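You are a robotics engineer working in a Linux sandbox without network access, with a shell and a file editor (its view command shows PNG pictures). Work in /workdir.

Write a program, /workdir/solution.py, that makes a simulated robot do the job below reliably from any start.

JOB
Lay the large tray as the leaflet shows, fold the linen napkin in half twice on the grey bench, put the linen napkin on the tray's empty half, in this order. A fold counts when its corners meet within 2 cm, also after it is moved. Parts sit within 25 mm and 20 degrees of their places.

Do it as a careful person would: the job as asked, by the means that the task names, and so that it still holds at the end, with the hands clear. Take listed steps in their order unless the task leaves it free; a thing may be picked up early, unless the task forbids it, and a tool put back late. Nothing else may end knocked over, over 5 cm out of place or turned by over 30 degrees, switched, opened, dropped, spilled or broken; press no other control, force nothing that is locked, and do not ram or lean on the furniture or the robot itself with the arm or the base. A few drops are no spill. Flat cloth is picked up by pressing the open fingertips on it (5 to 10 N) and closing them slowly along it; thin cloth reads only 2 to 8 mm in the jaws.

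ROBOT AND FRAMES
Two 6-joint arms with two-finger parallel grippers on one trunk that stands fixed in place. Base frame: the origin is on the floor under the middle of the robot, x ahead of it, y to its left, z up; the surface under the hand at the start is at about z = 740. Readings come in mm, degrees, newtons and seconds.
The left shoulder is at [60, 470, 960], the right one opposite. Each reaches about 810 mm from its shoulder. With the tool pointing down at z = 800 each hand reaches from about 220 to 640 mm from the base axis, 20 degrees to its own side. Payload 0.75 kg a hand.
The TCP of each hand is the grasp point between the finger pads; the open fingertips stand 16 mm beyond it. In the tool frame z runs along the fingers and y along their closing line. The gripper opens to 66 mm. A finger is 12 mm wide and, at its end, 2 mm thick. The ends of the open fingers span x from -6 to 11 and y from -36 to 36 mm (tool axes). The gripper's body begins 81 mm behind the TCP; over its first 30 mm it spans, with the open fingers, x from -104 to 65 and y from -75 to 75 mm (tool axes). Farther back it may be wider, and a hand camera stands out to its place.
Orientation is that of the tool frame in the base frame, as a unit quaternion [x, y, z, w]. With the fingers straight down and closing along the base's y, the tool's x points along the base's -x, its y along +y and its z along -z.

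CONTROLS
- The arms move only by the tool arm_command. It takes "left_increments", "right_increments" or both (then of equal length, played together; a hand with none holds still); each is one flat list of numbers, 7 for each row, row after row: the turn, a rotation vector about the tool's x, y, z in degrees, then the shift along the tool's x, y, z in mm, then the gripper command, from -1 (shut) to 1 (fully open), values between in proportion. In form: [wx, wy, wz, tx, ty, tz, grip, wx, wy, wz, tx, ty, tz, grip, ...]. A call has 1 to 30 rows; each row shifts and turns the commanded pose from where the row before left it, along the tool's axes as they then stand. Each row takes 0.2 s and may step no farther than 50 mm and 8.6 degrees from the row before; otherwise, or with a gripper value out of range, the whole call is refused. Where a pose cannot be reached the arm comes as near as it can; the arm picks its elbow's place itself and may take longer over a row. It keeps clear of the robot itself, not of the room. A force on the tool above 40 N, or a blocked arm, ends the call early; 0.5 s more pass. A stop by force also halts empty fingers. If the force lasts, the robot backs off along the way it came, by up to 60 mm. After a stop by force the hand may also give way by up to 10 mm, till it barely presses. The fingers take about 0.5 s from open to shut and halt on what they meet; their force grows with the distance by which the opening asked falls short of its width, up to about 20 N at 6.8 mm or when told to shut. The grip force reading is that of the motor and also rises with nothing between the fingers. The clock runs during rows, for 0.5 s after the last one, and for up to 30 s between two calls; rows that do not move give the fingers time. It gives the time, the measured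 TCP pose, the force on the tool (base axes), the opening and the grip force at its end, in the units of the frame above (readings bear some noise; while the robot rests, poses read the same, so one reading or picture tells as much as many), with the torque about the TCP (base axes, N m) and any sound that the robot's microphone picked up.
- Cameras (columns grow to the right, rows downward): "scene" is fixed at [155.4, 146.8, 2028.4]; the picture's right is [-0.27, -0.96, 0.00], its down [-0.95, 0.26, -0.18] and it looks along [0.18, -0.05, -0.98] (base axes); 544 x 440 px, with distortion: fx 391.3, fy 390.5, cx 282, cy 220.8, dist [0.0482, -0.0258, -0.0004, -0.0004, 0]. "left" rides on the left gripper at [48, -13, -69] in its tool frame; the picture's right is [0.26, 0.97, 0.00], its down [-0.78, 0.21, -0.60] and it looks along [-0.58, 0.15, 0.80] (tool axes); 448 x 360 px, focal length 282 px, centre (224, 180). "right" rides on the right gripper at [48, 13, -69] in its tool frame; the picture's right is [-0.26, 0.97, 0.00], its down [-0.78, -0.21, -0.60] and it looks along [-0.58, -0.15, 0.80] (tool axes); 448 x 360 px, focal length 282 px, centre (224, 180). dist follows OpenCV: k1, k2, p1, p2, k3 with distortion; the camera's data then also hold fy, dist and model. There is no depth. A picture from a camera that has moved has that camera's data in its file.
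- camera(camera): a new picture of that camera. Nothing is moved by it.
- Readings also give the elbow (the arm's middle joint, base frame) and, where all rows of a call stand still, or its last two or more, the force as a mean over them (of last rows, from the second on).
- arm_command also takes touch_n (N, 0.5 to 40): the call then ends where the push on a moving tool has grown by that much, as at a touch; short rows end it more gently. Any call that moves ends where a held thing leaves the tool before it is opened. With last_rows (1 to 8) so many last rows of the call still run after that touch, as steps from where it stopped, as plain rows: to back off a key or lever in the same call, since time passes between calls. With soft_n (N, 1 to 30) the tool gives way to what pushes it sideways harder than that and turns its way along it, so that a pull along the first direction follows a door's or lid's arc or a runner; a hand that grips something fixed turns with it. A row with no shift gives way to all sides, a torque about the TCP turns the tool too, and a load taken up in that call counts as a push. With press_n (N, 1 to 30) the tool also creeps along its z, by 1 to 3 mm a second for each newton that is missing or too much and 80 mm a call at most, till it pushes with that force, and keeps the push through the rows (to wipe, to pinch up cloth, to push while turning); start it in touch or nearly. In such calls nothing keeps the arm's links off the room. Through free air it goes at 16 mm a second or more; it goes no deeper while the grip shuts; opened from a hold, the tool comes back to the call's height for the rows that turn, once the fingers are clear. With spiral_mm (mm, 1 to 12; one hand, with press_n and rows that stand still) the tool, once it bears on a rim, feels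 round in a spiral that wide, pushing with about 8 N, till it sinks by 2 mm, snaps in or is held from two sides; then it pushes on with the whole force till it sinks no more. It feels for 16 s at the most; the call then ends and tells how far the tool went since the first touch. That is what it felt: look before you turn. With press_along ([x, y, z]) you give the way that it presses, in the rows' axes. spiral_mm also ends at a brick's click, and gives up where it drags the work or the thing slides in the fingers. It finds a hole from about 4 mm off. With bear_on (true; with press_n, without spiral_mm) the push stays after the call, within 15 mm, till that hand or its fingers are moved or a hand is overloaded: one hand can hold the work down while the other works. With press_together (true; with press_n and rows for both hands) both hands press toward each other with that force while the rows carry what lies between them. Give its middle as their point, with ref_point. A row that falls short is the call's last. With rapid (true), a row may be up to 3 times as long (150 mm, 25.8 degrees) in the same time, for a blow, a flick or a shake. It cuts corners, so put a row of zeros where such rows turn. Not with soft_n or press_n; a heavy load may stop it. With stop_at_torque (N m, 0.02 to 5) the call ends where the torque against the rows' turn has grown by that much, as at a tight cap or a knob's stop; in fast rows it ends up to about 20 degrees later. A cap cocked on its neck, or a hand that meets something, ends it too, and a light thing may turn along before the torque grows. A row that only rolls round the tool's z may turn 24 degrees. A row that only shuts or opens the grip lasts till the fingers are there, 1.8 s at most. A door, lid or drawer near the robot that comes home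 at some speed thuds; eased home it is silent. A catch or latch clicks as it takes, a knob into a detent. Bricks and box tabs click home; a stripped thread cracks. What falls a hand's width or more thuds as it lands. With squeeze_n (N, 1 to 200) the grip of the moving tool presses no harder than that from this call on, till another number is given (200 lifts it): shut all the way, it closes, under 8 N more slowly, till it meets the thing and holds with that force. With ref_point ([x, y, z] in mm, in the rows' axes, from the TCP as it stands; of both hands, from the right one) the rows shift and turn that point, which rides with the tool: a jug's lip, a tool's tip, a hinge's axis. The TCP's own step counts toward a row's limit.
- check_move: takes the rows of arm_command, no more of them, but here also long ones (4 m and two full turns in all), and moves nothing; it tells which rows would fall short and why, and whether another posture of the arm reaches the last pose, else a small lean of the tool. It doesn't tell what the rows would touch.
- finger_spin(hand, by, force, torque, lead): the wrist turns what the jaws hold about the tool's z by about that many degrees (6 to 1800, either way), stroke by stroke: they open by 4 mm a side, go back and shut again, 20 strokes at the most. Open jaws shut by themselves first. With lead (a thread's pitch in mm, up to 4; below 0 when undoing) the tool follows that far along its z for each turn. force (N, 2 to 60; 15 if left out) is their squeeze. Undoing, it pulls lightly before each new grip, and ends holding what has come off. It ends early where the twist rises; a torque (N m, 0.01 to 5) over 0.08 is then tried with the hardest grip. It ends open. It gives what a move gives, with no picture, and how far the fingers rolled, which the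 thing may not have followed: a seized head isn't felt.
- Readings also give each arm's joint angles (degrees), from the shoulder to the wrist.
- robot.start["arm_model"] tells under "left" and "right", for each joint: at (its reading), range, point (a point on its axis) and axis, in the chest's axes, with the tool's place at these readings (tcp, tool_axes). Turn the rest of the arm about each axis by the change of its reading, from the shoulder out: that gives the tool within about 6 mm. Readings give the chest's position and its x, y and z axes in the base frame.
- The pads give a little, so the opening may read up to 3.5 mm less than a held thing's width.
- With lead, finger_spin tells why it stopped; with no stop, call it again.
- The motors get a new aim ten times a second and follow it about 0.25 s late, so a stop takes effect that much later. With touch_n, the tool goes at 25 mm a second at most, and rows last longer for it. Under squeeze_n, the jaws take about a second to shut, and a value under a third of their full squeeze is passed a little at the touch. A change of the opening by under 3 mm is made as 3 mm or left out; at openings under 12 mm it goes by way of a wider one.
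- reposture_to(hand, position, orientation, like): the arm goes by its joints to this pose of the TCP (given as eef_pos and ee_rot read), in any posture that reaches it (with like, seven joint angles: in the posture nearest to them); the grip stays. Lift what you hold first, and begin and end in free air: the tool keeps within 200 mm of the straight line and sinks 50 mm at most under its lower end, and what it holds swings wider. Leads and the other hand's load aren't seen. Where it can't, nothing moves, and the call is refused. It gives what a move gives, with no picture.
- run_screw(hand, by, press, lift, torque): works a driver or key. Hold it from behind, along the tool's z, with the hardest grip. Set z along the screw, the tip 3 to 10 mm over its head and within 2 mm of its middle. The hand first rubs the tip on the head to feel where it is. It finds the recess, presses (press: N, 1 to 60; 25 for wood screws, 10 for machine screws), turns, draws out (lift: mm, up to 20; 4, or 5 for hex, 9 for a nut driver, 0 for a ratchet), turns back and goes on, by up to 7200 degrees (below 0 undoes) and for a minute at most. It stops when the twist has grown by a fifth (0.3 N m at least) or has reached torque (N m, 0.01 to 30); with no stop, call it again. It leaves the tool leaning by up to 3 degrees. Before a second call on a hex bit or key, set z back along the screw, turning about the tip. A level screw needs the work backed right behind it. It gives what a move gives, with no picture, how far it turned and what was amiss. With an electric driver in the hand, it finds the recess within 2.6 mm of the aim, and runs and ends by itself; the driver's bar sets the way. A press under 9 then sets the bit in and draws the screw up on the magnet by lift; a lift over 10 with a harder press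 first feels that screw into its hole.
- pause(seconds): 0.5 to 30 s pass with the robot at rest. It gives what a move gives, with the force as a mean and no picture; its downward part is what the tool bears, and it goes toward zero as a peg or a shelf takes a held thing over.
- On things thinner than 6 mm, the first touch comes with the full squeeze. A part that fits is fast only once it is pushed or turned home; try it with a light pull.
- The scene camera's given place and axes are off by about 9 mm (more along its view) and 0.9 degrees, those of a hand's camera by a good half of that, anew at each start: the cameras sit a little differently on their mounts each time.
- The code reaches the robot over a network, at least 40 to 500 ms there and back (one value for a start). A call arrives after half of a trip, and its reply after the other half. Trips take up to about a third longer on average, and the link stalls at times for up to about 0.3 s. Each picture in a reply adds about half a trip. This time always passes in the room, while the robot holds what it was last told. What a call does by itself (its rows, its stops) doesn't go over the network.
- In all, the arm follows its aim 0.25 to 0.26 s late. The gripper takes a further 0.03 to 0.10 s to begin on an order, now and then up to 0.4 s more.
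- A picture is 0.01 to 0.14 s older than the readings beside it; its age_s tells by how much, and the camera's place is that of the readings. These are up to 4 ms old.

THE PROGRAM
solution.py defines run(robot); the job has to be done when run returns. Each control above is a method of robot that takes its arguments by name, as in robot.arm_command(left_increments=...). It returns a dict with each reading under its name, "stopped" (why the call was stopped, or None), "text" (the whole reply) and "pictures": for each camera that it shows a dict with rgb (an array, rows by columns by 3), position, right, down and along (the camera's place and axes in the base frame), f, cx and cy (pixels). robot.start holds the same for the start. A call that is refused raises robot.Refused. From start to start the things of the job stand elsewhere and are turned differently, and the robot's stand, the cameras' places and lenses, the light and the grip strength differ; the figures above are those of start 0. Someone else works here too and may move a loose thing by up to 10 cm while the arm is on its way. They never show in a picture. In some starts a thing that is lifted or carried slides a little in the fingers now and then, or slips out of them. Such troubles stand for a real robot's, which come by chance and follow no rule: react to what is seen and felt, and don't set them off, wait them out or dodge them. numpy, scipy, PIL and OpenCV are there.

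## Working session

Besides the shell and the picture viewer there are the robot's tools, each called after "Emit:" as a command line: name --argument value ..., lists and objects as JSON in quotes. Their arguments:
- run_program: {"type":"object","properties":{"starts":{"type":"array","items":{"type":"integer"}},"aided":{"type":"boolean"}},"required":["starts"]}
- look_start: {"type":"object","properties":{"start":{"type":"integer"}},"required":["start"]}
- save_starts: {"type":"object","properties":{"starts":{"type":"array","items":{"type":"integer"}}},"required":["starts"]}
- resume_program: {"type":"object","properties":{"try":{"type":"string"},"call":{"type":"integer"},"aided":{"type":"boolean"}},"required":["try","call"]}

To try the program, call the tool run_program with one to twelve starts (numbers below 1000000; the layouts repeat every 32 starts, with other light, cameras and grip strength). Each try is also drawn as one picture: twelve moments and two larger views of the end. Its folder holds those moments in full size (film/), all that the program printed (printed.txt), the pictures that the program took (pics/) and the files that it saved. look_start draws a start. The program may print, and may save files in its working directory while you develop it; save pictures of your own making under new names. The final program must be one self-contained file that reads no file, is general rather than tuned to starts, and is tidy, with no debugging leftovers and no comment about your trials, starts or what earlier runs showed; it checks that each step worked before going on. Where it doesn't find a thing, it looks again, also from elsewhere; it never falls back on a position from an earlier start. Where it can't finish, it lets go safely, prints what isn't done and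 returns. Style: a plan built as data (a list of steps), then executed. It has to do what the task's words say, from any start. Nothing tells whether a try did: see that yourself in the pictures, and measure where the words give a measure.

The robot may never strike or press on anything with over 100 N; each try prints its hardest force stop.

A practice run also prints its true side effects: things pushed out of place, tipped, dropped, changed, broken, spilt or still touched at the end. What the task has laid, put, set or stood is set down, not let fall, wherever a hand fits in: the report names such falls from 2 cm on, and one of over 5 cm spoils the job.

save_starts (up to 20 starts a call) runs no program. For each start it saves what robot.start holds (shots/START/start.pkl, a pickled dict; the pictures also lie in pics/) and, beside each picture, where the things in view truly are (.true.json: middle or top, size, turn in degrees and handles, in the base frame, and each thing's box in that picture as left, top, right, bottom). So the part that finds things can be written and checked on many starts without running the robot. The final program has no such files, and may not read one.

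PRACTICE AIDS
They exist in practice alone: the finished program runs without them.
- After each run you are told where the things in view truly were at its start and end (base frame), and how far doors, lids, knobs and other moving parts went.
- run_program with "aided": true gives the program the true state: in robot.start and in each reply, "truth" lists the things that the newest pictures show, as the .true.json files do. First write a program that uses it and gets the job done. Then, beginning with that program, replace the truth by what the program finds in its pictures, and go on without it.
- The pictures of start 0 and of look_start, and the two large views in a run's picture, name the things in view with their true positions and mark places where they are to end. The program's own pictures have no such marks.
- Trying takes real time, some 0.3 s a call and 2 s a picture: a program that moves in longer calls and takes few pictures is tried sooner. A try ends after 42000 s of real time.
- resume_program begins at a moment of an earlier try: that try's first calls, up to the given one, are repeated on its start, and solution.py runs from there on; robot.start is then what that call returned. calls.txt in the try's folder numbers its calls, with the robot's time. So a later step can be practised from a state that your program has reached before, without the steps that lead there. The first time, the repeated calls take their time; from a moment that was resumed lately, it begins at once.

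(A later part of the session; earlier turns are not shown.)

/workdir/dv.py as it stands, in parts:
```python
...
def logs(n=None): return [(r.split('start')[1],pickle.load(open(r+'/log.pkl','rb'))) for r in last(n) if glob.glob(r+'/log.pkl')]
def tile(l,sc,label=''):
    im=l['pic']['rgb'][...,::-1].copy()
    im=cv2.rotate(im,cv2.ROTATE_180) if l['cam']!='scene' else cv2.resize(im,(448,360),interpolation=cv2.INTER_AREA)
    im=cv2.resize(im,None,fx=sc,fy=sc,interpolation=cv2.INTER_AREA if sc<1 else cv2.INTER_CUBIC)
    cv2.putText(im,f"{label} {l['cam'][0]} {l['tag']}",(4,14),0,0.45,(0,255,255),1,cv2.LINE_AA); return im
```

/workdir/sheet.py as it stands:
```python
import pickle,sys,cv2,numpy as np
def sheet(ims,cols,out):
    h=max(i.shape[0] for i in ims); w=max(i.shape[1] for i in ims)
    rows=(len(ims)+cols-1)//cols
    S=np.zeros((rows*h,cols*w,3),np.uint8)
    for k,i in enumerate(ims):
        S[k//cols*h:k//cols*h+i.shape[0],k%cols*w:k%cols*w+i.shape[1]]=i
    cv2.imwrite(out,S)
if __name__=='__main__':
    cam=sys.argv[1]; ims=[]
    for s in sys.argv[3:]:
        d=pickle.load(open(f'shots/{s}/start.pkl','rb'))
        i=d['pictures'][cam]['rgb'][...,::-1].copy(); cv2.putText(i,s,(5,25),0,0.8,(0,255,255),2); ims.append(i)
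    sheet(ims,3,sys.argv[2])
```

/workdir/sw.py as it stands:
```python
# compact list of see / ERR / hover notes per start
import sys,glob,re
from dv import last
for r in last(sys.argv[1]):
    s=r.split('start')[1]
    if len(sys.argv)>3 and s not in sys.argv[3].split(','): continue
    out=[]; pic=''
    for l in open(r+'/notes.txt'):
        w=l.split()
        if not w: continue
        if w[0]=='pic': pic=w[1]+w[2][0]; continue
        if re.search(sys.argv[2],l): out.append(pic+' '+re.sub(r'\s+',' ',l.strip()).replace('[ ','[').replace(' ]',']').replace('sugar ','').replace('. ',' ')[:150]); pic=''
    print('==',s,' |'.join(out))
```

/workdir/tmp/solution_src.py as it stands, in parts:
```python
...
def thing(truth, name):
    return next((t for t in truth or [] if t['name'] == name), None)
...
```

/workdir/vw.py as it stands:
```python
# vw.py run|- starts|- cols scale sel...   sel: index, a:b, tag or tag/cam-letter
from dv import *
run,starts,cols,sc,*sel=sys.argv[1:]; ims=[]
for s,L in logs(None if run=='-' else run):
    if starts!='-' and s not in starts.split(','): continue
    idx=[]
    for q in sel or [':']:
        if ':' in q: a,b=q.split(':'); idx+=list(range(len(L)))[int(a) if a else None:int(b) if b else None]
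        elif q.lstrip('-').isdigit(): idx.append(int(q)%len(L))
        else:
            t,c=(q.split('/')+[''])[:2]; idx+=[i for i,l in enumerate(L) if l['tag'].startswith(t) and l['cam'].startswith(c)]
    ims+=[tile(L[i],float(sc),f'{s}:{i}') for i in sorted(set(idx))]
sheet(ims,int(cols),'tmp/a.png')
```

```bash
cd /workdir && python3 sw.py 029 "^(bring|plan |TROUBLE|RESULT|STOP)" 5,9,11 | cut -c1-2500; python3 sw.py 029 "^(see cup|handle)" 5,9,11 | cut -c1-1500
```

```text
== 5 12s RESULT calibrate the arms and the cameras 60.8 |17r RESULT find the things on the bench 94.4 |18l bring saucer [367.5 331.2 740.] 0.0 goal [420.2 -456.1 748.] off 789.1 0.0 | plan saucer left [430 0 740.] 0.0 ease 10.29 tool [-0.0, -0.77, -0.64] [-0.0, -0.77, -0.64] |23r bring saucer [433.8 2.5 740.] 0.0 goal [420.2 -456.1 748.] off 458.79 0.0 | plan saucer right [420.2 -456.1 748.] -0.38 ease 7.67 tool [-0.17, 0.65, -0.74] [-0.17, 0.65, -0.74] |28r bring saucer [413.3 -453 748.] -0.38 goal [420.2 -456.1 748.] off 7.55 0.0 | RESULT set the saucer on the tray 196.8 |29l bring cup [624.4 186.2 740.] 44.0 goal [413.3 -453 752.] off 673.16 135.62 | plan cup left [430 0 740.] 44.0 ease 18.73 tool [0.16, -0.16, -0.97] [0.16, -0.16, -0.97] |43l TROUBLE set the cup on the saucer the cup is nowhere to be seen
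== 9 12s RESULT calibrate the arms and the cameras 59.8 |15r RESULT find the things on the bench 77.8 |16l bring saucer [363.1 324.4 740.] 0.0 goal [479.7 -402.7 748.] off 736.37 0.0 | plan saucer left [410 20 740.] 0.0 ease 10.29 tool [-0.38, -0.66, -0.64] [-0.38, -0.66, -0.64] |21r bring saucer [415.6 25.6 740.] 0.0 goal [479.7 -402.7 748.] off 433.1 0.0 | plan saucer right [479.7 -402.7 748.] -0.38 ease 7.67 tool [-0.17, 0.65, -0.74] [-0.17, 0.65, -0.74] |26r bring saucer [470.3 -397.7 748.] -0.38 goal [479.7 -402.7 748.] off 10.62 0.0 | RESULT set the saucer on the tray 177.0 |27l bring cup [666.4 195.6 740.] -74.0 goal [470.3 -397.7 752.] off 624.9 106.38 | plan cup left [410 20 740.] -74.0 ease 9.54 tool [0.16, -0.16, -0.97] [0.16, -0.16, -0.97] |41l TROUBLE set the cup on the saucer the cup is nowhere to be seen
== 11 12s RESULT calibrate the arms and the cameras 51.2 |15r RESULT find the things on the bench 69.7 |16l bring saucer [399.4 394.4 740.] 0.0 goal [422.5 -455 748.] off 849.69 0.0 | plan saucer left [430 0 740.] 0.0 ease 10.29 tool [-0.0, -0.77, -0.64] [-0.0, -0.77, -0.64] |21r bring saucer [433.1 0 740.] 0.0 goal [422.5 -455 748.] off 455.12 0.0 | plan saucer right [422.5 -455 748.] 0.0 ease 5.94 tool [-0.38, 0.66, -0.64] [-0.38, 0.66, -0.64] |26r bring saucer [422.5 -456.9 748.] 0.0 goal [422.5 -455 748.] off 1.88 0.0 | RESULT set the saucer on the tray 156.3 |27l bring cup [577.9 287.9 740.] -78.0 goal [422.5 -456.9 752.] off 760.79 102.0 | plan cup left [430 0 740.] -78.0 ease 26.65 tool [0.15, -0.17, -0.97] [0.15, -0.17, -0.97] |41l TROUBLE set the cup on the saucer the cup is nowhere to be seen
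== 5 13s see cup 0.53 [625.5 185.1 740.] 0.0 | handle 0.68 46.0 |29l see cup 0.57 [624.4 186.2 740.] 0.0 | handle 0.73 44.0 |34r see cup 0.13 [437.5 78.8 740.] 0.0 |35r see cup 0.12 [344.5 -53.6 740.] 0.0 |36r see cup 0.14 [443.5 -13.5 740.] 0.0 |37s see cup 0.33 [809.2 -241.2 740.] 0.0 |38r see cup 0.2 [829 -193.5 740.] 0.0 |39r see cup 0.19 [411 -261.4 748.] 0.0 |40l see cup 0.25 [829.4 -278.6 740.] 0.0 |41r see cup 0.19 [408.8 -235.9 740.] 0.0 |42l see cup 0.17 [476.9 122.2 740.] 0.0 |43l see cup 0.13 [308.6 112.1 740.] 0.0
== 9 13s see cup 0.52 [666.4 197.5 740.] 0.0 | handle 0.78 -74.0 |27l see cup 0.59 [666.4 195.6 740.] 0.0 | handle 0.7 -74.0 |32r see cup 0.17 [467.4 91.6 740.] 0.0 |33r see cup 0.19 [480.5 -54.2 740.] 0.0 |34r see cup 0.17 [360.9 -40.8 740.] 0.0 |35s see cup 0.32 [463.5 -395.4 740.] 0.0 |36r see cup 0.28 [465.6 -387.8 740.] 0.0 |37r see cup 0.21 [462 -214.1 748.] 0.0 |38l see cup 0.21 [728.5 -254.2 740.] 0.0 |39r see cup 0.22 [458.6 -189.8 740.] 0.0 |40l see cup 0.1 [855.6 83.6 740.] 0.0 |41l see cup 0.14 [489.8 166.5 740.] 0.0
== 11 13s see cup 0.52 [576.8 287.9 740.] 0.0 | handle 0.65 -80.0 |27l see cup 0.54 [577.9 287.9 740.] 0.0 | handle 0.81 -78.0 |32r see cup 0.16 [470.9 -119.2 740.] 0.0 |33r see cup 0.14 [487 -106.5 740.] 0.0 |34r see cup 0.33 [427.4 -4.1 740.] 0.0 |35s see cup 0.28 [416.6 -439.6 740.] 0.0 |36r see cup 0.17 [614.1 -265.9 740.] 0.0 |37r see cup 0.19 [408.4 -435.8 748.] 0.0 |38l see cup 0.23 [724 -250.9 740.] 0.0 |39r see cup 0.18 [471 -148.1 740.] 0.0 |40l see cup 0.1 [806.5 350.2 740.] 0.0 |41l see cup 0.12 [433.9 130.1 740.] 0.0
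```

```bash
cd /workdir && python3 vw.py 029 5,9,11 5 0.7 "locate cup" && python3 -c "
from PIL import Image; print(Image.open('/workdir/tmp/a.png').size)"
```

```text
(1570, 1764)
```

View /workdir/tmp/a.png

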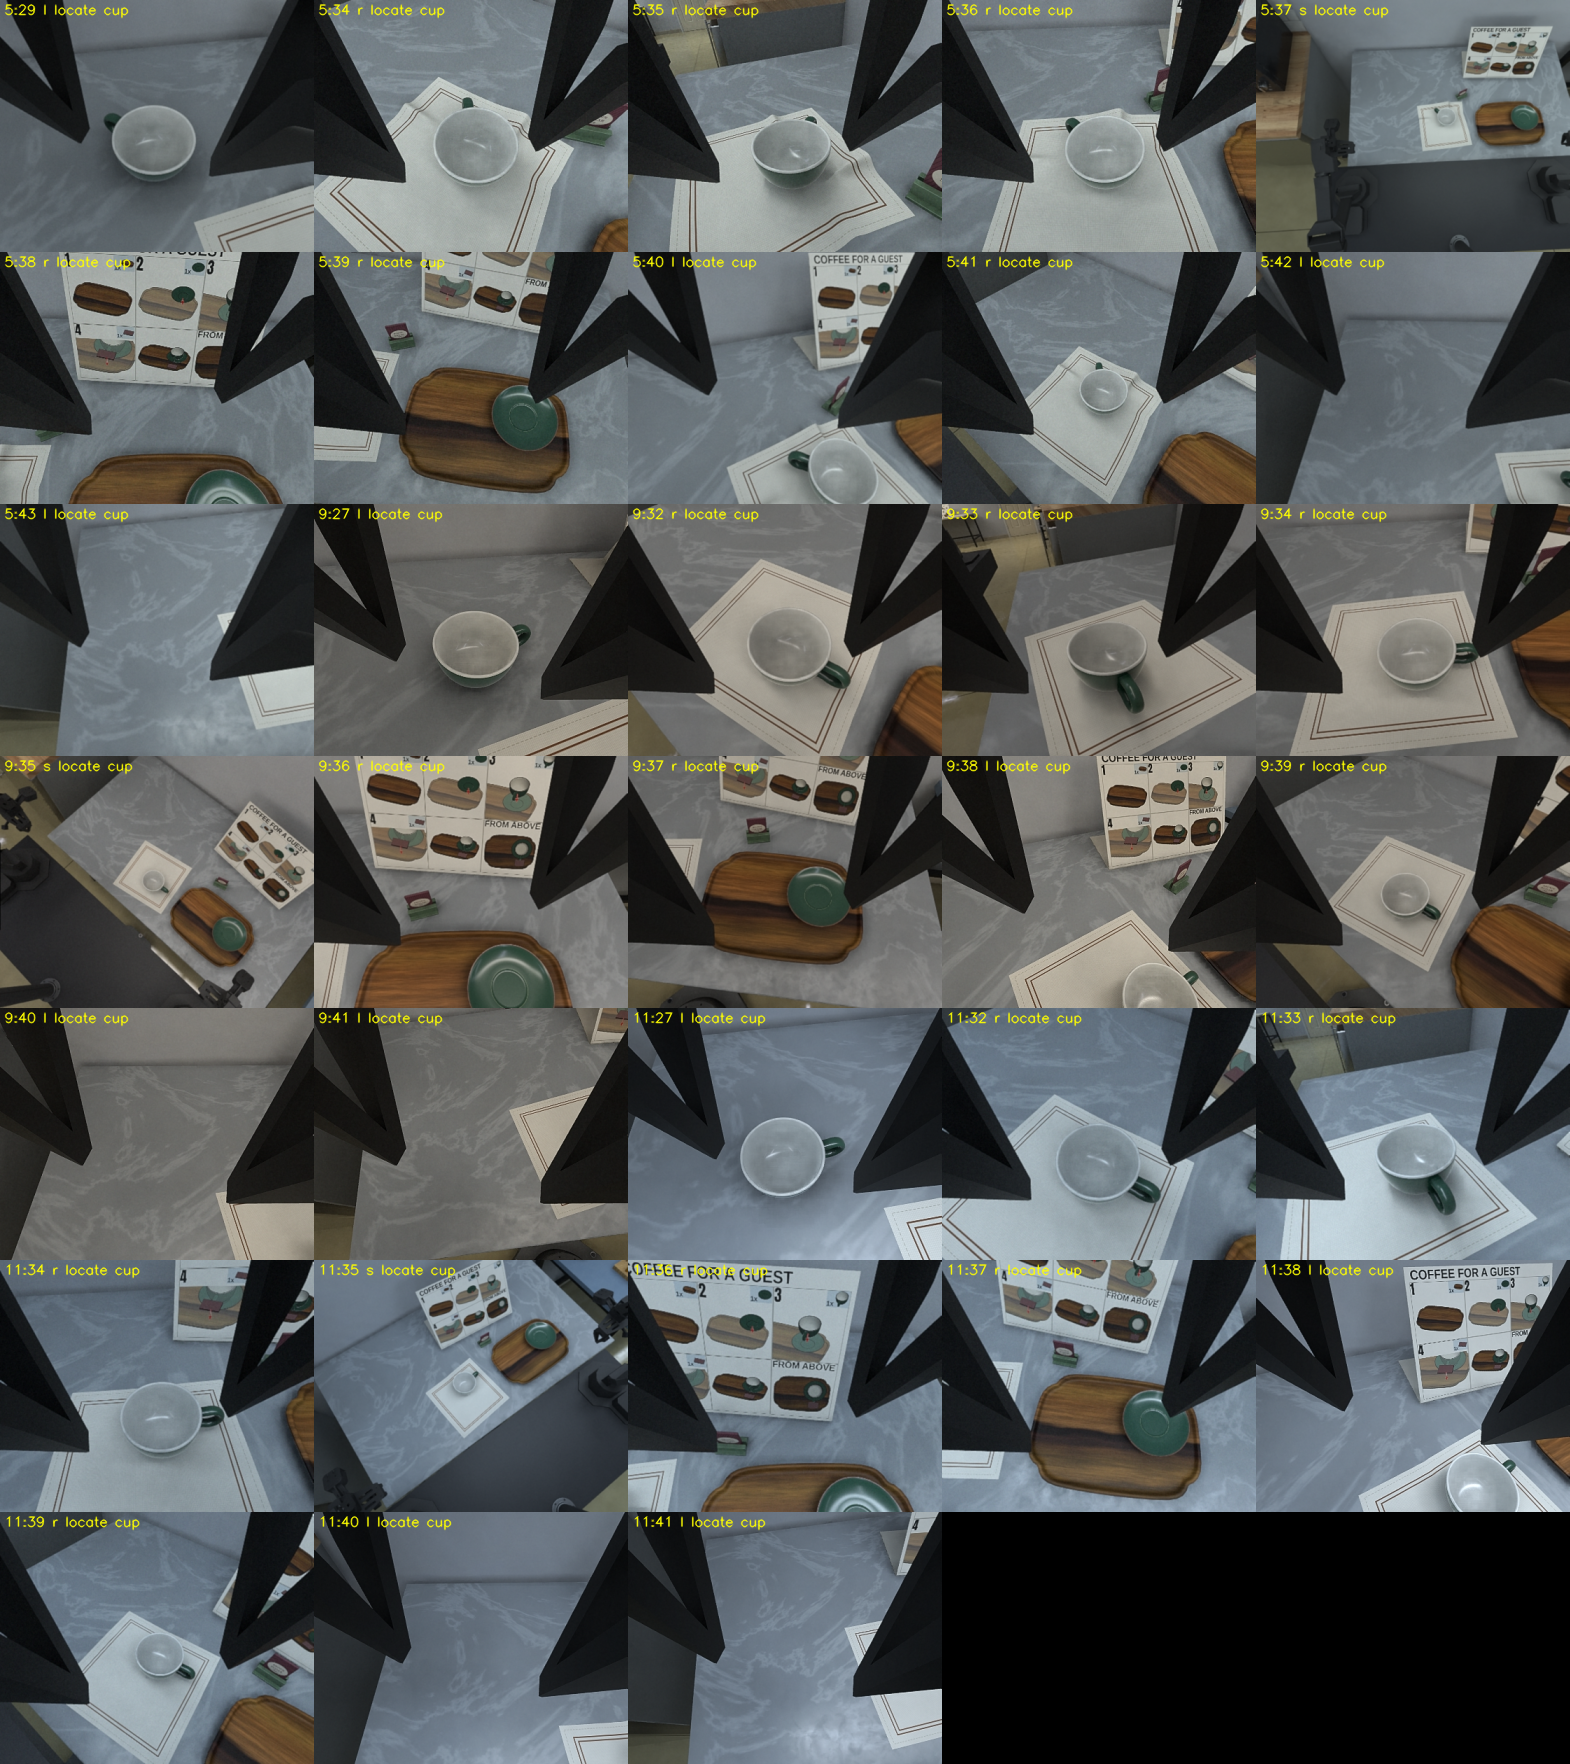

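```bash
cd /workdir && python3 sw.py 029 "^(bring sugar|plan sugar|TROUBLE|STOP|touch|shut|over|down|ERR sugar|ERR tray)" 0,3,4,7,8 | sed 's/lag[^F]*F/F/g' | cut -c1-4200
```

```text
== 0 16r ERR tray [0.4 2.5 0.] 0 |19l shut l t=94.8 pos [380.9 300.1 764.3] F [11.8 -0.8 -0.5] w 5.8 g 19.3 stop None |20l over l t=100.0 pos [385.4 194.4 799.8] F [-12.5 6.1 2.6] w 4.5 g 20.3 stop None | touch [-4.1 0.8 27.6] [-10.5 3.6 -0.2] 0 stopped in row 3 (left hand): the force on the tool changed by as much as was asked; the commanded pose now l | touch [-3.5 2 18.7] [-10 3.6 -0.4] 0 stopped in row 3 (left hand): the force on the tool changed by as much as was asked; the commanded pose now lies  | touch [-3.6 1.8 12.3] [-10 3 0.1] 0 stopped in row 3 (left hand): the force on the tool changed by as much as was asked; the commanded pose now lies o | touch [-3 2.5 6.2] [-9.5 2.4 -0.4] 0 stopped in row 3 (left hand): the force on the tool changed by as much as was asked; the commanded pose now lies  | touch [-2.5 2.2 3.3] [-9.7 3.9 1.4] 1 stopped in row 3 (left hand): the force on the tool changed by as much as was asked; the commanded pose now lies | touch [-2.5 2.2 0.3] [-8.2 3.8 2.3] 2 stopped in row 3 (left hand): the force on the tool changed by as much as was asked; the commanded pose now lies |21l down l t=107.8 pos [385.2 195.5 766.2] F [-8.2 3.8 2.3] w 4.8 g 20.0 stop stopped in row 3 (left hand): the force  |24r shut r t=132.0 pos [338.3 98.7 766.3] F [-7 -10.5 5.] w 5.4 g 20.6 stop None |25r over r t=142.8 pos [439.4 -559.6 806.9] F [-9.3 7.7 2.1] w 4.8 g 20.0 stop None | touch [-4.1 5.8 25.9] [-7 5.1 -1.2] 0 stopped in row 3 (right hand): the force on the tool changed by as much as was asked; the commanded pose now lie | touch [-5.2 5.3 17.5] [-4.3 3.6 -1.1] 0 stopped in row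 3 (right hand): the force on the tool changed by as much as was asked; the commanded pose now l | touch [-4.8 3.8 10.5] [-4.7 3.1 -0.9] 0 stopped in row 3 (right hand): the force on the tool changed by as much as was asked; the commanded pose now l | touch [-6.8 2.9 4.] [-8 3 -0.9] 0 stopped in row 3 (right hand): the force on the tool changed by as much as was asked; the commanded pose now lies on | touch [-5.5 2.5 0.2] [-7.4 5.4 1.6] 1 stopped in row 3 (right hand): the force on the tool changed by as much as was asked; the commanded pose now lie | touch [-4.6 1.9 -1.7] [-7.7 5.1 3.] 2 stopped in row 3 (right hand): the force on the tool changed by as much as was asked; the commanded pose now lie |26r down r t=150.6 pos [437 -562.6 772.3] F [-7.7 5.1 3.] w 4.8 g 19.8 stop stopped in row 3 (right hand): the force on  |30l shut l t=176.0 pos [604.3 218.5 797.9] F [-15.4 7.6 1.7] w 4.8 g 20.4 stop None |31l over l t=183.6 pos [303.5 122.4 832.5] F [6 -10.2 -7.2] w 4.8 g 19.6 stop None |32l down l t=186.9 pos [304.1 119.4 800.4] F [1 -2.8 1.4] w 4.8 g 19.8 stop None |35r shut r t=213.6 pos [293.9 129.6 793.7] F [-7.5 -17.2 1.5] w 5.4 g 19.7 stop None |36r over r t=224.4 pos [404.9 -541.6 846.7] F [-5.5 2.8 -0.7] w 5.4 g 19.6 stop None | touch [-0.8 0 2.1] [0.8 -1.7 4.9] 0 stopped in row 9 (right hand): the force on the tool changed by as much as was asked; the commanded pose now lies  |37r down r t=228.8 pos [406.9 -544.4 809.1] F [-0.3 -0.5 3.2] w 5.4 g 20.0 stop None |39r ERR sachet [2 3 0.] 2 | bring sachet [568 -300 740.] 13.5 goal [309.9 -497 748.] off 324.69 76.88 | plan sachet right [309.9 -497 748.] 90.38 ease 0.81 tool [0.41, 0.1, -0.91] [0.0, -0.57, -0.82] |41r shut r t=252.0 pos [566.2 -300.5 813.4] F [-5.6 -1.9 2.4] w 49.6 g 3.3 stop None |42r over r t=259.7 pos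 [279.7 -466.9 811.9] F [9.5 2.6 -4.8] w 51.2 g 5.3 stop None | touch [-26.7 1.1 36.] [7.2 1.7 -6.7] 0 stopped in row 3 (right hand): the force on the tool changed by as much as was asked; the commanded pose now li | touch [-4.9 0.5 6.4] [-6.4 -0.6 6.7] 0 stopped in row 10 (right hand): the force on the tool changed by as much as was asked; the commanded pose now l | touch [-4.8 0.5 5.6] [1.3 0 -1.4] 1 stopped in row 3 (right hand): the force on the tool changed by as much as was asked; the commanded pose now lies  | touch [-4.3 0.4 4.7] [2.5 0.2 -2.4] 2 stopped in row 3 (right hand): the force on the tool changed by as much as was asked; the commanded pose now lie |43r down r t=266.8 pos [305.4 -468.5 770.3] F [2.5 0.2 -2.4] w 49.6 g 6.1 stop stopped in row 3 (right ha
== 3 15r ERR tray [3.9 -0.8 0.] -2 |18l shut l t=100.5 pos [416.3 503.4 765.] F [7 4.8 -1.1] w 5.6 g 32.4 stop None |19l over l t=107.8 pos [393.6 -5.7 799.1] F [-7.5 7.6 3.5] w 4.3 g 31.9 stop None |20l down l t=109.9 pos [399.9 -15.2 781.9] F [-7.5 9.4 6.9] w 4.6 g 32.3 stop None |23r shut r t=134.7 pos [444.5 -131 770.3] F [14.3 4.8 -0.8] w 5.3 g 32.0 stop None |24r over r t=139.6 pos [469.1 -301.1 806.6] F [-1.2 0.6 -5.1] w 4.3 g 32.0 stop None | touch [-2 1.4 31.1] [-11.3 -0.5 0.3] 1 stopped in row 2 (right hand): the force on the tool changed by as much as was asked; the commanded pose now li | touch [-3.6 0.3 19.7] [-10.2 -0.7 -1.1] 0 stopped in row 3 (right hand): the force on the tool changed by as much as was asked; the commanded pose now | touch [-3.7 -0.8 11.4] [-8.6 0.4 -1.1] 0 stopped in row 3 (right hand): the force on the tool changed by as much as was asked; the commanded pose now  | touch [-4 -2.2 6.2] [-10.1 0.1 0.] 0 stopped in row 3 (right hand): the force on the tool changed by as much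 as was asked; the commanded pose now lies | touch [-3.7 -3.4 1.4] [-10.1 0 0.] 1 stopped in row 3 (right hand): the force on the tool changed by as much as was asked; the commanded pose now lies | touch [-3.4 -2.1 2.1] [-12.7 -1.1 2.1] 2 stopped in row 3 (right hand): the force on the tool changed by as much as was asked; the commanded pose now  |25r down r t=146.7 pos [467 -305 776.] F [-12.7 -1.1 2.1] w 4.3 g 31.6 stop stopped in row 3 (right hand): the force on  |29l shut l t=174.1 pos [621.2 181.2 793.2] F [-17.4 7.5 0.9] w 4.0 g 31.8 stop None |30l over l t=181.6 pos [348.6 -71.9 840.4] F [-7.9 16.2 -1.6] w 4.0 g 32.0 stop None |31l down l t=184.3 pos [347.9 -78.4 801.] F [-5.1 10.5 0.5] w 4.0 g 32.2 stop None |34r shut r t=208.1 pos [350.2 -73.4 801.6] F [-0.3 1.3 4.2] w 4.6 g 32.1 stop None |35r over r t=213.3 pos [383.5 -287.6 848.7] F [6.6 5.2 -7.9] w 4.6 g 32.0 stop None |36r down r t=216.6 pos [390.1 -287.9 811.2] F [0.9 1 2.9] w 5.0 g 31.8 stop None |39r ERR sachet [0.6 1.9 0.] 0 | bring sachet [572.6 -57.1 740.] -22.5 goal [310.7 -247.6 748.] off 323.86 69.0 | plan sachet right [310.7 -247.6 748.] 88.5 ease 1.9 tool [0.58, -0.09, -0.81] [-0.02, -0.57, -0.82] |41r shut r t=244.7 pos [568.1 -54.1 805.7] F [-11.1 -11.7 2.5] w 51.5 g 4.5 stop None |42r over r t=255.3 pos [278.7 -223.3 811.9] F [5.7 7.7 -4.4] w 50.2 g 4.7 stop None | touch [-30.3 -2.7 43.4] [1.5 1.2 -1.9] 0 stopped in row 2 (right hand): the force on the tool changed by as much as was asked; the commanded pose now  | touch [-28.5 -1 40.] [2.9 4.1 -2.4] 0 stopped in row 3 (right hand): the force on the tool changed by as much as was asked; the commanded pose now lie | touch [-27.2 -1.3 37.4] [2.4 3.4 -2.6] 1 stopped in row 3 (right hand): the force on the tool changed by as much as was asked; the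 commanded pose now  | touch [-24.7 -1 33.8] [3.5 4.7 -2.5] 0 stopped in row 3 (right hand): the force on the tool changed by as much as was asked; the commanded pose now li | touch [-21 -2.4 30.5] [3.7 2.5 -1.4] 0 stopped in row 4 (right hand): the force on the tool changed by as much as was asked; the commanded pose now li | touch [-19.9 -2 28.3] [3.9 3.8 -1.3] 1 stopped in row 4 (right hand): the force on the tool changed by as much as was asked; the commanded pose now li | touch [-17.8 -1.8 25.7] [1.5 0.6 -0.6] 0 stopped in row 3 (right hand): the force on the tool changed by as much as was asked; the commanded pose now  | touch [-16 -2.7 21.] [5.6 5.3 -3.6] 0 stopped in row 4 (right hand): the force on the tool changed by as much as was asked; the commanded pose now lie | touch [-14 -1 18.2] [4.2 5.6 -3.] 0 stopped in row 4 (right hand): the force on the tool changed by as much as was asked; the commanded pose now lies  | touch [-11.4 -0.2 15.7] [2.8 2.2 -2.] 0 stopped in row 3 (right hand): the force on the tool changed by as much as was asked; the commanded pose now l | touch [-8.9 -1 11.4] [4.8 5 -2.1] 0 stopped in row 4 (right hand): the force on the tool changed by as much as was asked; the commanded pose now lies  | touch [-6.9 0.4 10.9] [2.7 2.8 -1.2] 1 stopped in row 4 (right hand): the force on the tool changed by as much as was asked; the c
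== 4 15r ERR tray [4.6 5.2 0.] 0 |18r shut r t=103.5 pos [358.4 147.1 765.6] F [-7.3 -11.2 6.] w 6.1 g 31.0 stop None |19r over r t=114.8 pos [474.6 -608.3 796.4] F [-10.7 9.4 2.1] w 4.6 g 30.9 stop None | touch [-5.5 6.1 17.9] [-7.9 7.6 -0.1] 0 stopped in row 3 (right hand): the force on the tool changed by as much as was asked; the commanded pose now l | touch [-5.9 4.1 12.9] [-3.6 3.6 -0.8] 0 stopped in row 3 (right hand): the force on the tool changed by as much as was asked; the commanded pose now l | touch [-7 4.8 8.4] [-8.9 7.8 0.8] 1 stopped in row 3 (right hand): the force on the tool changed by as much as was asked; the commanded pose now lies  | touch [-6.6 3 3.1] [-1.3 1.5 -2.2] 0 stopped in row 3 (right hand): the force on the tool changed by as much as was asked; the commanded pose now lies | touch [-7.8 2.5 1.2] [-10.4 7.6 1.4] 1 stopped in row 3 (right hand): the force on the tool changed by as much as was asked; the commanded pose now li | touch [-7 3 -1.5] [-6.1 5.8 2.2] 2 stopped in row 3 (right hand): the force on the tool changed by as much as was asked; the commanded pose now lies o |20r down r t=123.5 pos [471.6 -611.1 772.5] F [-6.1 5.8 2.2] w 4.6 g 31.6 stop stopped in row 3 (right hand): the force on |27l shut l t=170.1 pos [499.7 298.4 794.5] F [2.8 -0 4.9] w 4.6 g 31.2 stop None |28l over l t=176.0 pos [436.9 131.6 837.3] F [-13 10.3 -2.7] w 4.6 g 31.0 stop None |29l down l t=179.6 pos [435.8 130.8 795.6] F [-0.1 0.4 3.8] w 4.6 g 31.1 stop None |32r shut r t=208.2 pos [362 84.6 793.7] F [-4.4 -7.5 2.] w 4.6 g 31.0 stop None |33r over r t=219.7 pos [434.5 -507.3 842.9] F [-9.6 0 -1.5] w 4.6 g 31.2 stop None |34r down r t=223.0 pos [437 -510.8 808.] F [2.5 -0.2 1.3] w 4.6 g 30.9 stop None |36r ERR sachet [5 7.6 0.] 0 | bring sachet [654 -338.4 740.]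 -1.5 goal [364.2 -544.3 748.] off 355.52 88.12 | TROUBLE lay the sachet in front of the saucer no hand can take the sachet from where it is
== 7 15r ERR tray [-7.6 -2.5 0.] 0 |18l shut l t=88.9 pos [335.9 247.1 765.1] F [-5.4 2.1 5.2] w 6.6 g 24.6 stop None |19l over l t=93.7 pos [349 130.8 801.4] F [-6.1 4 2.9] w 5.0 g 25.4 stop None |20l down l t=96.2 pos [352.9 126.1 769.1] F [-6 6.5 6.6] w 6.1 g 24.7 stop None |23r shut r t=118.0 pos [368.9 -6.1 764.9] F [-5.5 -6.2 4.3] w 5.9 g 24.7 stop None |24r over r t=128.3 pos [449.3 -663.8 803.] F [-5.6 9.4 2.] w 4.5 g 24.9 stop None | touch [-1.7 6.8 23.8] [-5.8 6.6 0.1] 0 stopped in row 3 (right hand): the force on the tool changed by as much as was asked; the commanded pose now li | touch [-4.2 5.7 11.4] [-4.3 3.7 -1.4] 0 stopped in row 4 (right hand): the force on the tool changed by as much as was asked; the commanded pose now l | touch [-4.3 2.9 3.4] [-2.4 3.1 -1.5] 0 stopped in row 4 (right hand): the force on the tool changed by as much as was asked; the commanded pose now li | touch [-5.2 2.7 0.8] [-5.1 6.9 0.9] 1 stopped in row 3 (right hand): the force on the tool changed by as much as was asked; the commanded pose now lie | touch [-4.4 1.7 -1.9] [-5 6.1 1.2] 2 stopped in row 3 (right hand): the force on the tool changed by as much as was asked; the commanded pose now lies |25r down r t=134.5 pos [444.7 -668.1 772.1] F [-5 6.1 1.2] w 4.6 g 24.7 stop stopped in row 3 (right hand): the force on |29r shut r t=165.8 pos [517 54.4 794.4] F [-1.2 -0.7 3.6] w 5.1 g 25.2 stop None |30r over r t=176.3 pos [418.9 -562.8 846.3] F [-8.5 0.9 -0.9] w 5.1 g 24.4 stop None |31r down r t=179.0 pos [426.1 -568.5 807.2] F [-7.7 0.5 1.3] w 5.1 g 24.8 stop None |33r ERR sachet [-5.8 -3.5 0.] 0 | bring sachet [623.2 -357.5 740.] 10.5 goal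 [351.9 -602 748.] off 365.25 79.88 | TROUBLE lay the sachet in front of the saucer no hand can take the sachet from where it is
== 8 15r ERR tray [-4.1 -3.6 0.] 0 |18r shut r t=85.2 pos [345.6 110.1 766.5] F [-3.1 -6.5 5.7] w 6.0 g 32.7 stop None |19r over r t=95.7 pos [466.6 -568.7 799.6] F [-9.4 6.9 2.3] w 4.5 g 33.4 stop None | touch [-3.4 5.6 19.1] [-7.1 4.9 0.] 0 stopped in row 3 (right hand): the force on the tool changed by as much as was asked; the commanded pose now lie | touch [-4.7 4.5 11.7] [-6.7 4.8 0.2] 0 stopped in row 3 (right hand): the force on the tool changed by as much as was asked; the commanded pose now li | touch [-5.3 3.9 5.] [-7.1 4.1 -0.7] 0 stopped in row 3 (right hand): the force on the tool changed by as much as was asked; the commanded pose now lie | touch [-4.9 2.2 0.2] [-0.6 0.3 -1.8] 1 stopped in row 3 (right hand): the force on the tool changed by as much as was asked; the commanded pose now li | touch [-4.6 2.3 0.4] [-8.6 5.7 3.6] 2 stopped in row 3 (right hand): the force on the tool changed by as much as was asked; the commanded pose now lie |20r down r t=102.1 pos [463.2 -571.2 774.4] F [-8.6 5.7 3.6] w 4.5 g 32.7 stop stopped in row 3 (right hand): the force  |24l shut l t=130.1 pos [537.5 220.3 793.6] F [1.3 -2.1 4.6] w 4.5 g 33.3 stop None |25l over l t=135.3 pos [387.1 115.4 832.8] F [9.8 -12.4 -5.7] w 4.2 g 33.4 stop None |26l down l t=138.6 pos [389.9 110.3 802.2] F [1.3 -2.2 0.6] w 4.2 g 32.7 stop None |31r shut r t=183.8 pos [426.1 123.7 794.] F [-9.5 -17.2 3.1] w 5.1 g 32.8 stop None |32r over r t=194.7 pos [499.6 -529 844.6] F [-7.8 3.5 -0.7] w 3.6 g 33.1 stop None | touch [0.4 0.9 19.7] [1.4 0.3 0.7] 0 stopped in row 6 (right hand): the force on the tool changed by as much as was asked; the commanded pose now lies | touch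 [1.7 1.8 18.8] [-4.4 1.7 0.6] 1 stopped in row 4 (right hand): the force on the tool changed by as much as was asked; the commanded pose now lie | touch [2.4 1.8 19.] [-0.9 0.8 1.] 2 stopped in row 3 (right hand): the force on the tool changed by as much as was asked; the commanded pose now lies  |33r down r t=199.6 pos [507.3 -532.2 826.] F [-0.9 0.8 1.] w 3.6 g 32.5 stop stopped in row 3 (right hand): the force on |35r ERR sachet [1.1 -6.5 0.] 0 | bring sachet [625.1 -267.5 740.] -16.5 goal [354.3 -502.1 748.] off 358.28 73.88 | plan sachet right [354.3 -502.1 748.] 89.62 ease 1.46 tool [0.55, -0.16, -0.82] [-0.0, -0.57, -0.82] |37r shut r t=221.6 pos [621.7 -266 811.1] F [-6.1 -3.1 2.6] w 49.5 g 5.2 stop None |38r over r t=232.4 pos [327.6 -470.9 813.3] F [10.5 1.1 -3.] w 51.3 g 6.6 stop None | touch [-25.2 1.9 45.7] [4.1 2.1 -2.] 1 stopped in row 2 (right hand): the force on the tool changed by as much as was asked; the commanded pose now li | touch [-13.6 1.3 23.6] [7.3 1.7 -5.9] 0 stopped in row 7 (right hand): the force on the tool changed by as much as was asked; the commanded pose now l | touch [-11.9 1 18.8] [7.1 2 -4.9] 0 stopped in row 3 (right hand): the force on the tool changed by as much as was asked; the commanded pose now lies  | touch [-9.3 0.6 16.1] [6.7 1.8 -2.9] 0 stopped in row 3 (right hand): the force on the tool changed by as much as was asked; the commanded pose now li | touch [-8.3 0.1 14.1] [5 3 -2.4] 1 stopped in row 4 (right hand): the force on the tool changed by as much as was asked; the commanded pose now lies o | touch [-7 -0.1 11.2] [4.5 0.6 -3.6] 0 stopped in row 3 (right hand): the force on the tool changed by as much as was asked; the commanded pose now lie | touch [-5.7 0.3 9.2] [4.3 1.9 -1.5] 1 stopped in row 4 (right hand): the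 force on the tool changed by as much as was asked; the commanded pose now lie | touch [-4.9 0.1 8.4] [2 2 -0.1] 2 stopped in row 3 (right hand): the force on the tool changed by as much as was asked; the commanded pose now lies on |39r down r t=243.8 pos [349.6 -473.8 774.] F [2 2 -0.1] w 49.5 g 5.7 stop stopped in row 3 (right hand): the force on t |41r ERR sachet [-13.9 -6.8 8.] 0 | bring sachet [340.1 -484.8 748.] 88.5 goal [354.3 -502.1 748.] off 22.37 1.12 | TROUBLE lay the sachet in front of the saucer no hand can take the sachet from where it is
```

```bash
cd /workdir && python3 - <<'E'
from dv import *
for s,L in logs('029'):
    prev={}
    out=[]
    for i,l in enumerate(L):
        for nm in ('large wooden tray','linen napkin','sugar holder','green saucer'):
            t=thing(l['truth'],nm)
            if not t: continue
            c=A(t['centre'][:2]) if nm!='linen napkin' else A(t['own_corners'])[:,:2]
            if nm in prev and np.abs(c-prev[nm][0]).max()>2 and np.abs(c-prev[nm][0]).max()<100 and not (nm=='linen napkin' and any(k['tag']=='pinch' for k in L[:i+1])):
                d=(c-prev[nm][0])
                out.append(f"{nm.split()[-1]} {prev[nm][1]}>{i}({L[prev[nm][1]]['tag']}>{l['tag']}) {d.round().astype(int).tolist()}")
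            prev[nm]=c,i
    print(s,' | '.join(out))
E
```

```text
0 saucer 18>19(hover saucer>shut) [-4, -2] | saucer 23>24(hover saucer>shut) [-1, 5] | saucer 25>26(over>down) [-2, -4] | tray 26>27(down>locate saucer) [2, -5] | saucer 26>27(down>locate saucer) [2, -5] | tray 41>42(shut>over) [-11, 1] | holder 41>42(shut>over) [-3, -1] | saucer 41>42(shut>over) [-11, 0] | saucer 43>44(down>locate sugar sachet) [3, -2]
1 saucer 19>20(hover saucer>shut) [0, -5] | saucer 21>22(over>down) [5, -7] | napkin 22>23(down>locate saucer) [[0, 3], [3, 3], [2, 7], [-6, 8]] | saucer 22>23(down>locate saucer) [-1, 5] | saucer 24>25(hover saucer>shut) [1, 6] | napkin 25>26(shut>over) [[-3, -4], [1, -3], [1, 0], [-2, 0]] | saucer 26>27(over>down) [-5, -4] | tray 27>28(down>locate saucer) [1, -3] | saucer 27>28(down>locate saucer) [1, -4] | napkin 41>42(hover cup>shut) [[4, 5], [0, 4], [0, 1], [4, 2]] | holder 48>49(shut>over) [-3, 0]
2 saucer 18>19(hover saucer>shut) [0, -5] | saucer 20>21(over>down) [-3, -4] | napkin 23>24(hover saucer>shut) [[0, 0], [-8, 10], [-8, -3], [0, -3]] | saucer 23>24(hover saucer>shut) [0, 6] | saucer 25>26(over>down) [3, -6]
3 saucer 17>18(hover saucer>shut) [0, -5] | saucer 19>20(over>down) [6, -7] | saucer 24>25(over>down) [-2, -5]
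4 saucer 17>18(hover saucer>shut) [0, 4] | saucer 19>20(over>down) [-4, -4]
5 saucer 19>20(hover saucer>shut) [-1, -4] | saucer 21>22(over>down) [4, -5] | napkin 22>23(down>locate saucer) [[-1, 4], [2, 4], [3, 10], [-7, 10]] | saucer 22>23(down>locate saucer) [-1, 7] | napkin 24>25(hover saucer>shut) [[0, 0], [6, 0], [-7, 10], [1, -1]] | saucer 24>25(hover saucer>shut) [-1, 8] | napkin 25>26(shut>over) [[-1, -1], [4, -1], [4, 3], [-1, 4]] | saucer 26>27(over>down) [-4, -5]
6 saucer 17>18(hover saucer>shut) [-1, 5] | saucer 19>20(over>down) [-3, -8] | holder 35>36(shut>over) [-25, -6]
7 saucer 17>18(hover saucer>shut) [0, -5] | saucer 19>20(over>down) [3, -2] | saucer 22>23(hover saucer>shut) [-2, 4] | saucer 24>25(over>down) [-4, -5]
8 saucer 17>18(hover saucer>shut) [1, 5] | saucer 19>20(over>down) [-2, -4] | tray 20>21(down>locate saucer) [2, -8] | saucer 20>21(down>locate saucer) [2, -9] | tray 37>38(shut>over) [-4, 0] | saucer 37>38(shut>over) [-5, 0]
9 saucer 17>18(hover saucer>shut) [-2, -4] | napkin 19>20(over>down) [[-4, -4], [3, -3], [0, 0], [-4, 1]] | napkin 20>21(down>locate saucer) [[1, 5], [5, 7], [5, 12], [0, 11]] | saucer 20>21(down>locate saucer) [4, 8] | napkin 22>23(hover saucer>shut) [[-2, 2], [1, 3], [2, 5], [-2, 5]] | saucer 22>23(hover saucer>shut) [-1, 6] | napkin 23>24(shut>over) [[-3, -6], [2, -6], [0, 0], [-4, -2]] | saucer 24>25(over>down) [-5, -3]
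10 saucer 17>18(hover saucer>shut) [0, -5] | saucer 18>19(shut>over) [-39, -72] | saucer 19>20(over>down) [6, -2] | saucer 22>23(hover saucer>shut) [-1, 6] | saucer 24>25(over>down) [-2, -4] | tray 25>26(down>locate saucer) [4, -9] | saucer 25>26(down>locate saucer) [5, -10]
11 saucer 17>18(hover saucer>shut) [0, -4] | napkin 19>20(over>down) [[-2, -9], [5, -9], [3, -1], [-2, -2]] | saucer 19>20(over>down) [7, -4] | napkin 20>21(down>locate saucer) [[-3, 1], [3, 1], [4, 7], [-3, 2]] | saucer 20>21(down>locate saucer) [-1, 5] | saucer 22>23(hover saucer>shut) [-1, 5] | saucer 24>25(over>down) [-6, -4] | tray 25>26(down>locate saucer) [3, -5] | saucer 25>26(down>locate saucer) [4, -5]
```

```bash
cd /workdir && python3 - <<'E'
from dv import *
ims=[]
for s,L in logs('029'):
    idx=[i for i,l in enumerate(L) if l['tag'].startswith('hover sugar')]
    if not idx: continue
    i=idx[0]
    for k in range(i,i+5): ims.append(tile(L[k],0.7,f'{s}:{k}'))
    t=[thing(L[k]['truth'],'sugar sachet') for k in range(i,i+5)]
    print(s,[(np.round(x['centre']).astype(int).tolist(),x['tilt'],x.get('yaw')) if x else None for x in t])
sheet(ims,5,'tmp/a.png')
E
```

```text
0 [([566, -303, 781], 90, -78.0), ([568, -304, 781], 90, -77.0), ([282, -469, 787], 114, -6.0), ([307, -463, 761], 161, -11.0), ([306, -463, 750], 180, -9.0)]
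1 [([635, -357, 781], 90, -95.0), ([635, -356, 781], 90, -95.0), ([326, -499, 800], 21, 0.0), ([360, -501, 756], 8, 0.0), ([361, -500, 750], 0, 0.0)]
2 [([629, -267, 781], 90, -84.0), ([630, -266, 781], 90, -84.0), ([324, -397, 800], 24, -180.0), ([356, -398, 760], 15, -180.0), ([356, -399, 750], 0, -180.0)]
3 [([572, -59, 781], 90, -113.0), ([574, -55, 782], 89, -113.0), ([281, -230, 801], 105, -7.0), ([312, -226, 765], 157, 1.0), ([312, -228, 750], 180, 1.0)]
6 [([625, -276, 781], 90, -76.0), ([626, -276, 781], 90, -76.0), ([325, -549, 793], 42, -180.0), ([362, -550, 758], 13, -179.0), ([362, -551, 750], 0, -179.0)]
8 [([624, -261, 781], 90, -106.0), ([625, -259, 781], 90, -106.0), ([335, -477, 793], 88, 1.0), ([354, -478, 784], 90, -1.0), ([354, -478, 784], 90, -1.0)]
10 [([582, -230, 781], 90, -88.0), ([583, -228, 782], 90, -88.0), ([280, -494, 797], 23, 0.0), ([308, -496, 756], 9, 0.0), ([308, -496, 750], 0, 0.0)]
```

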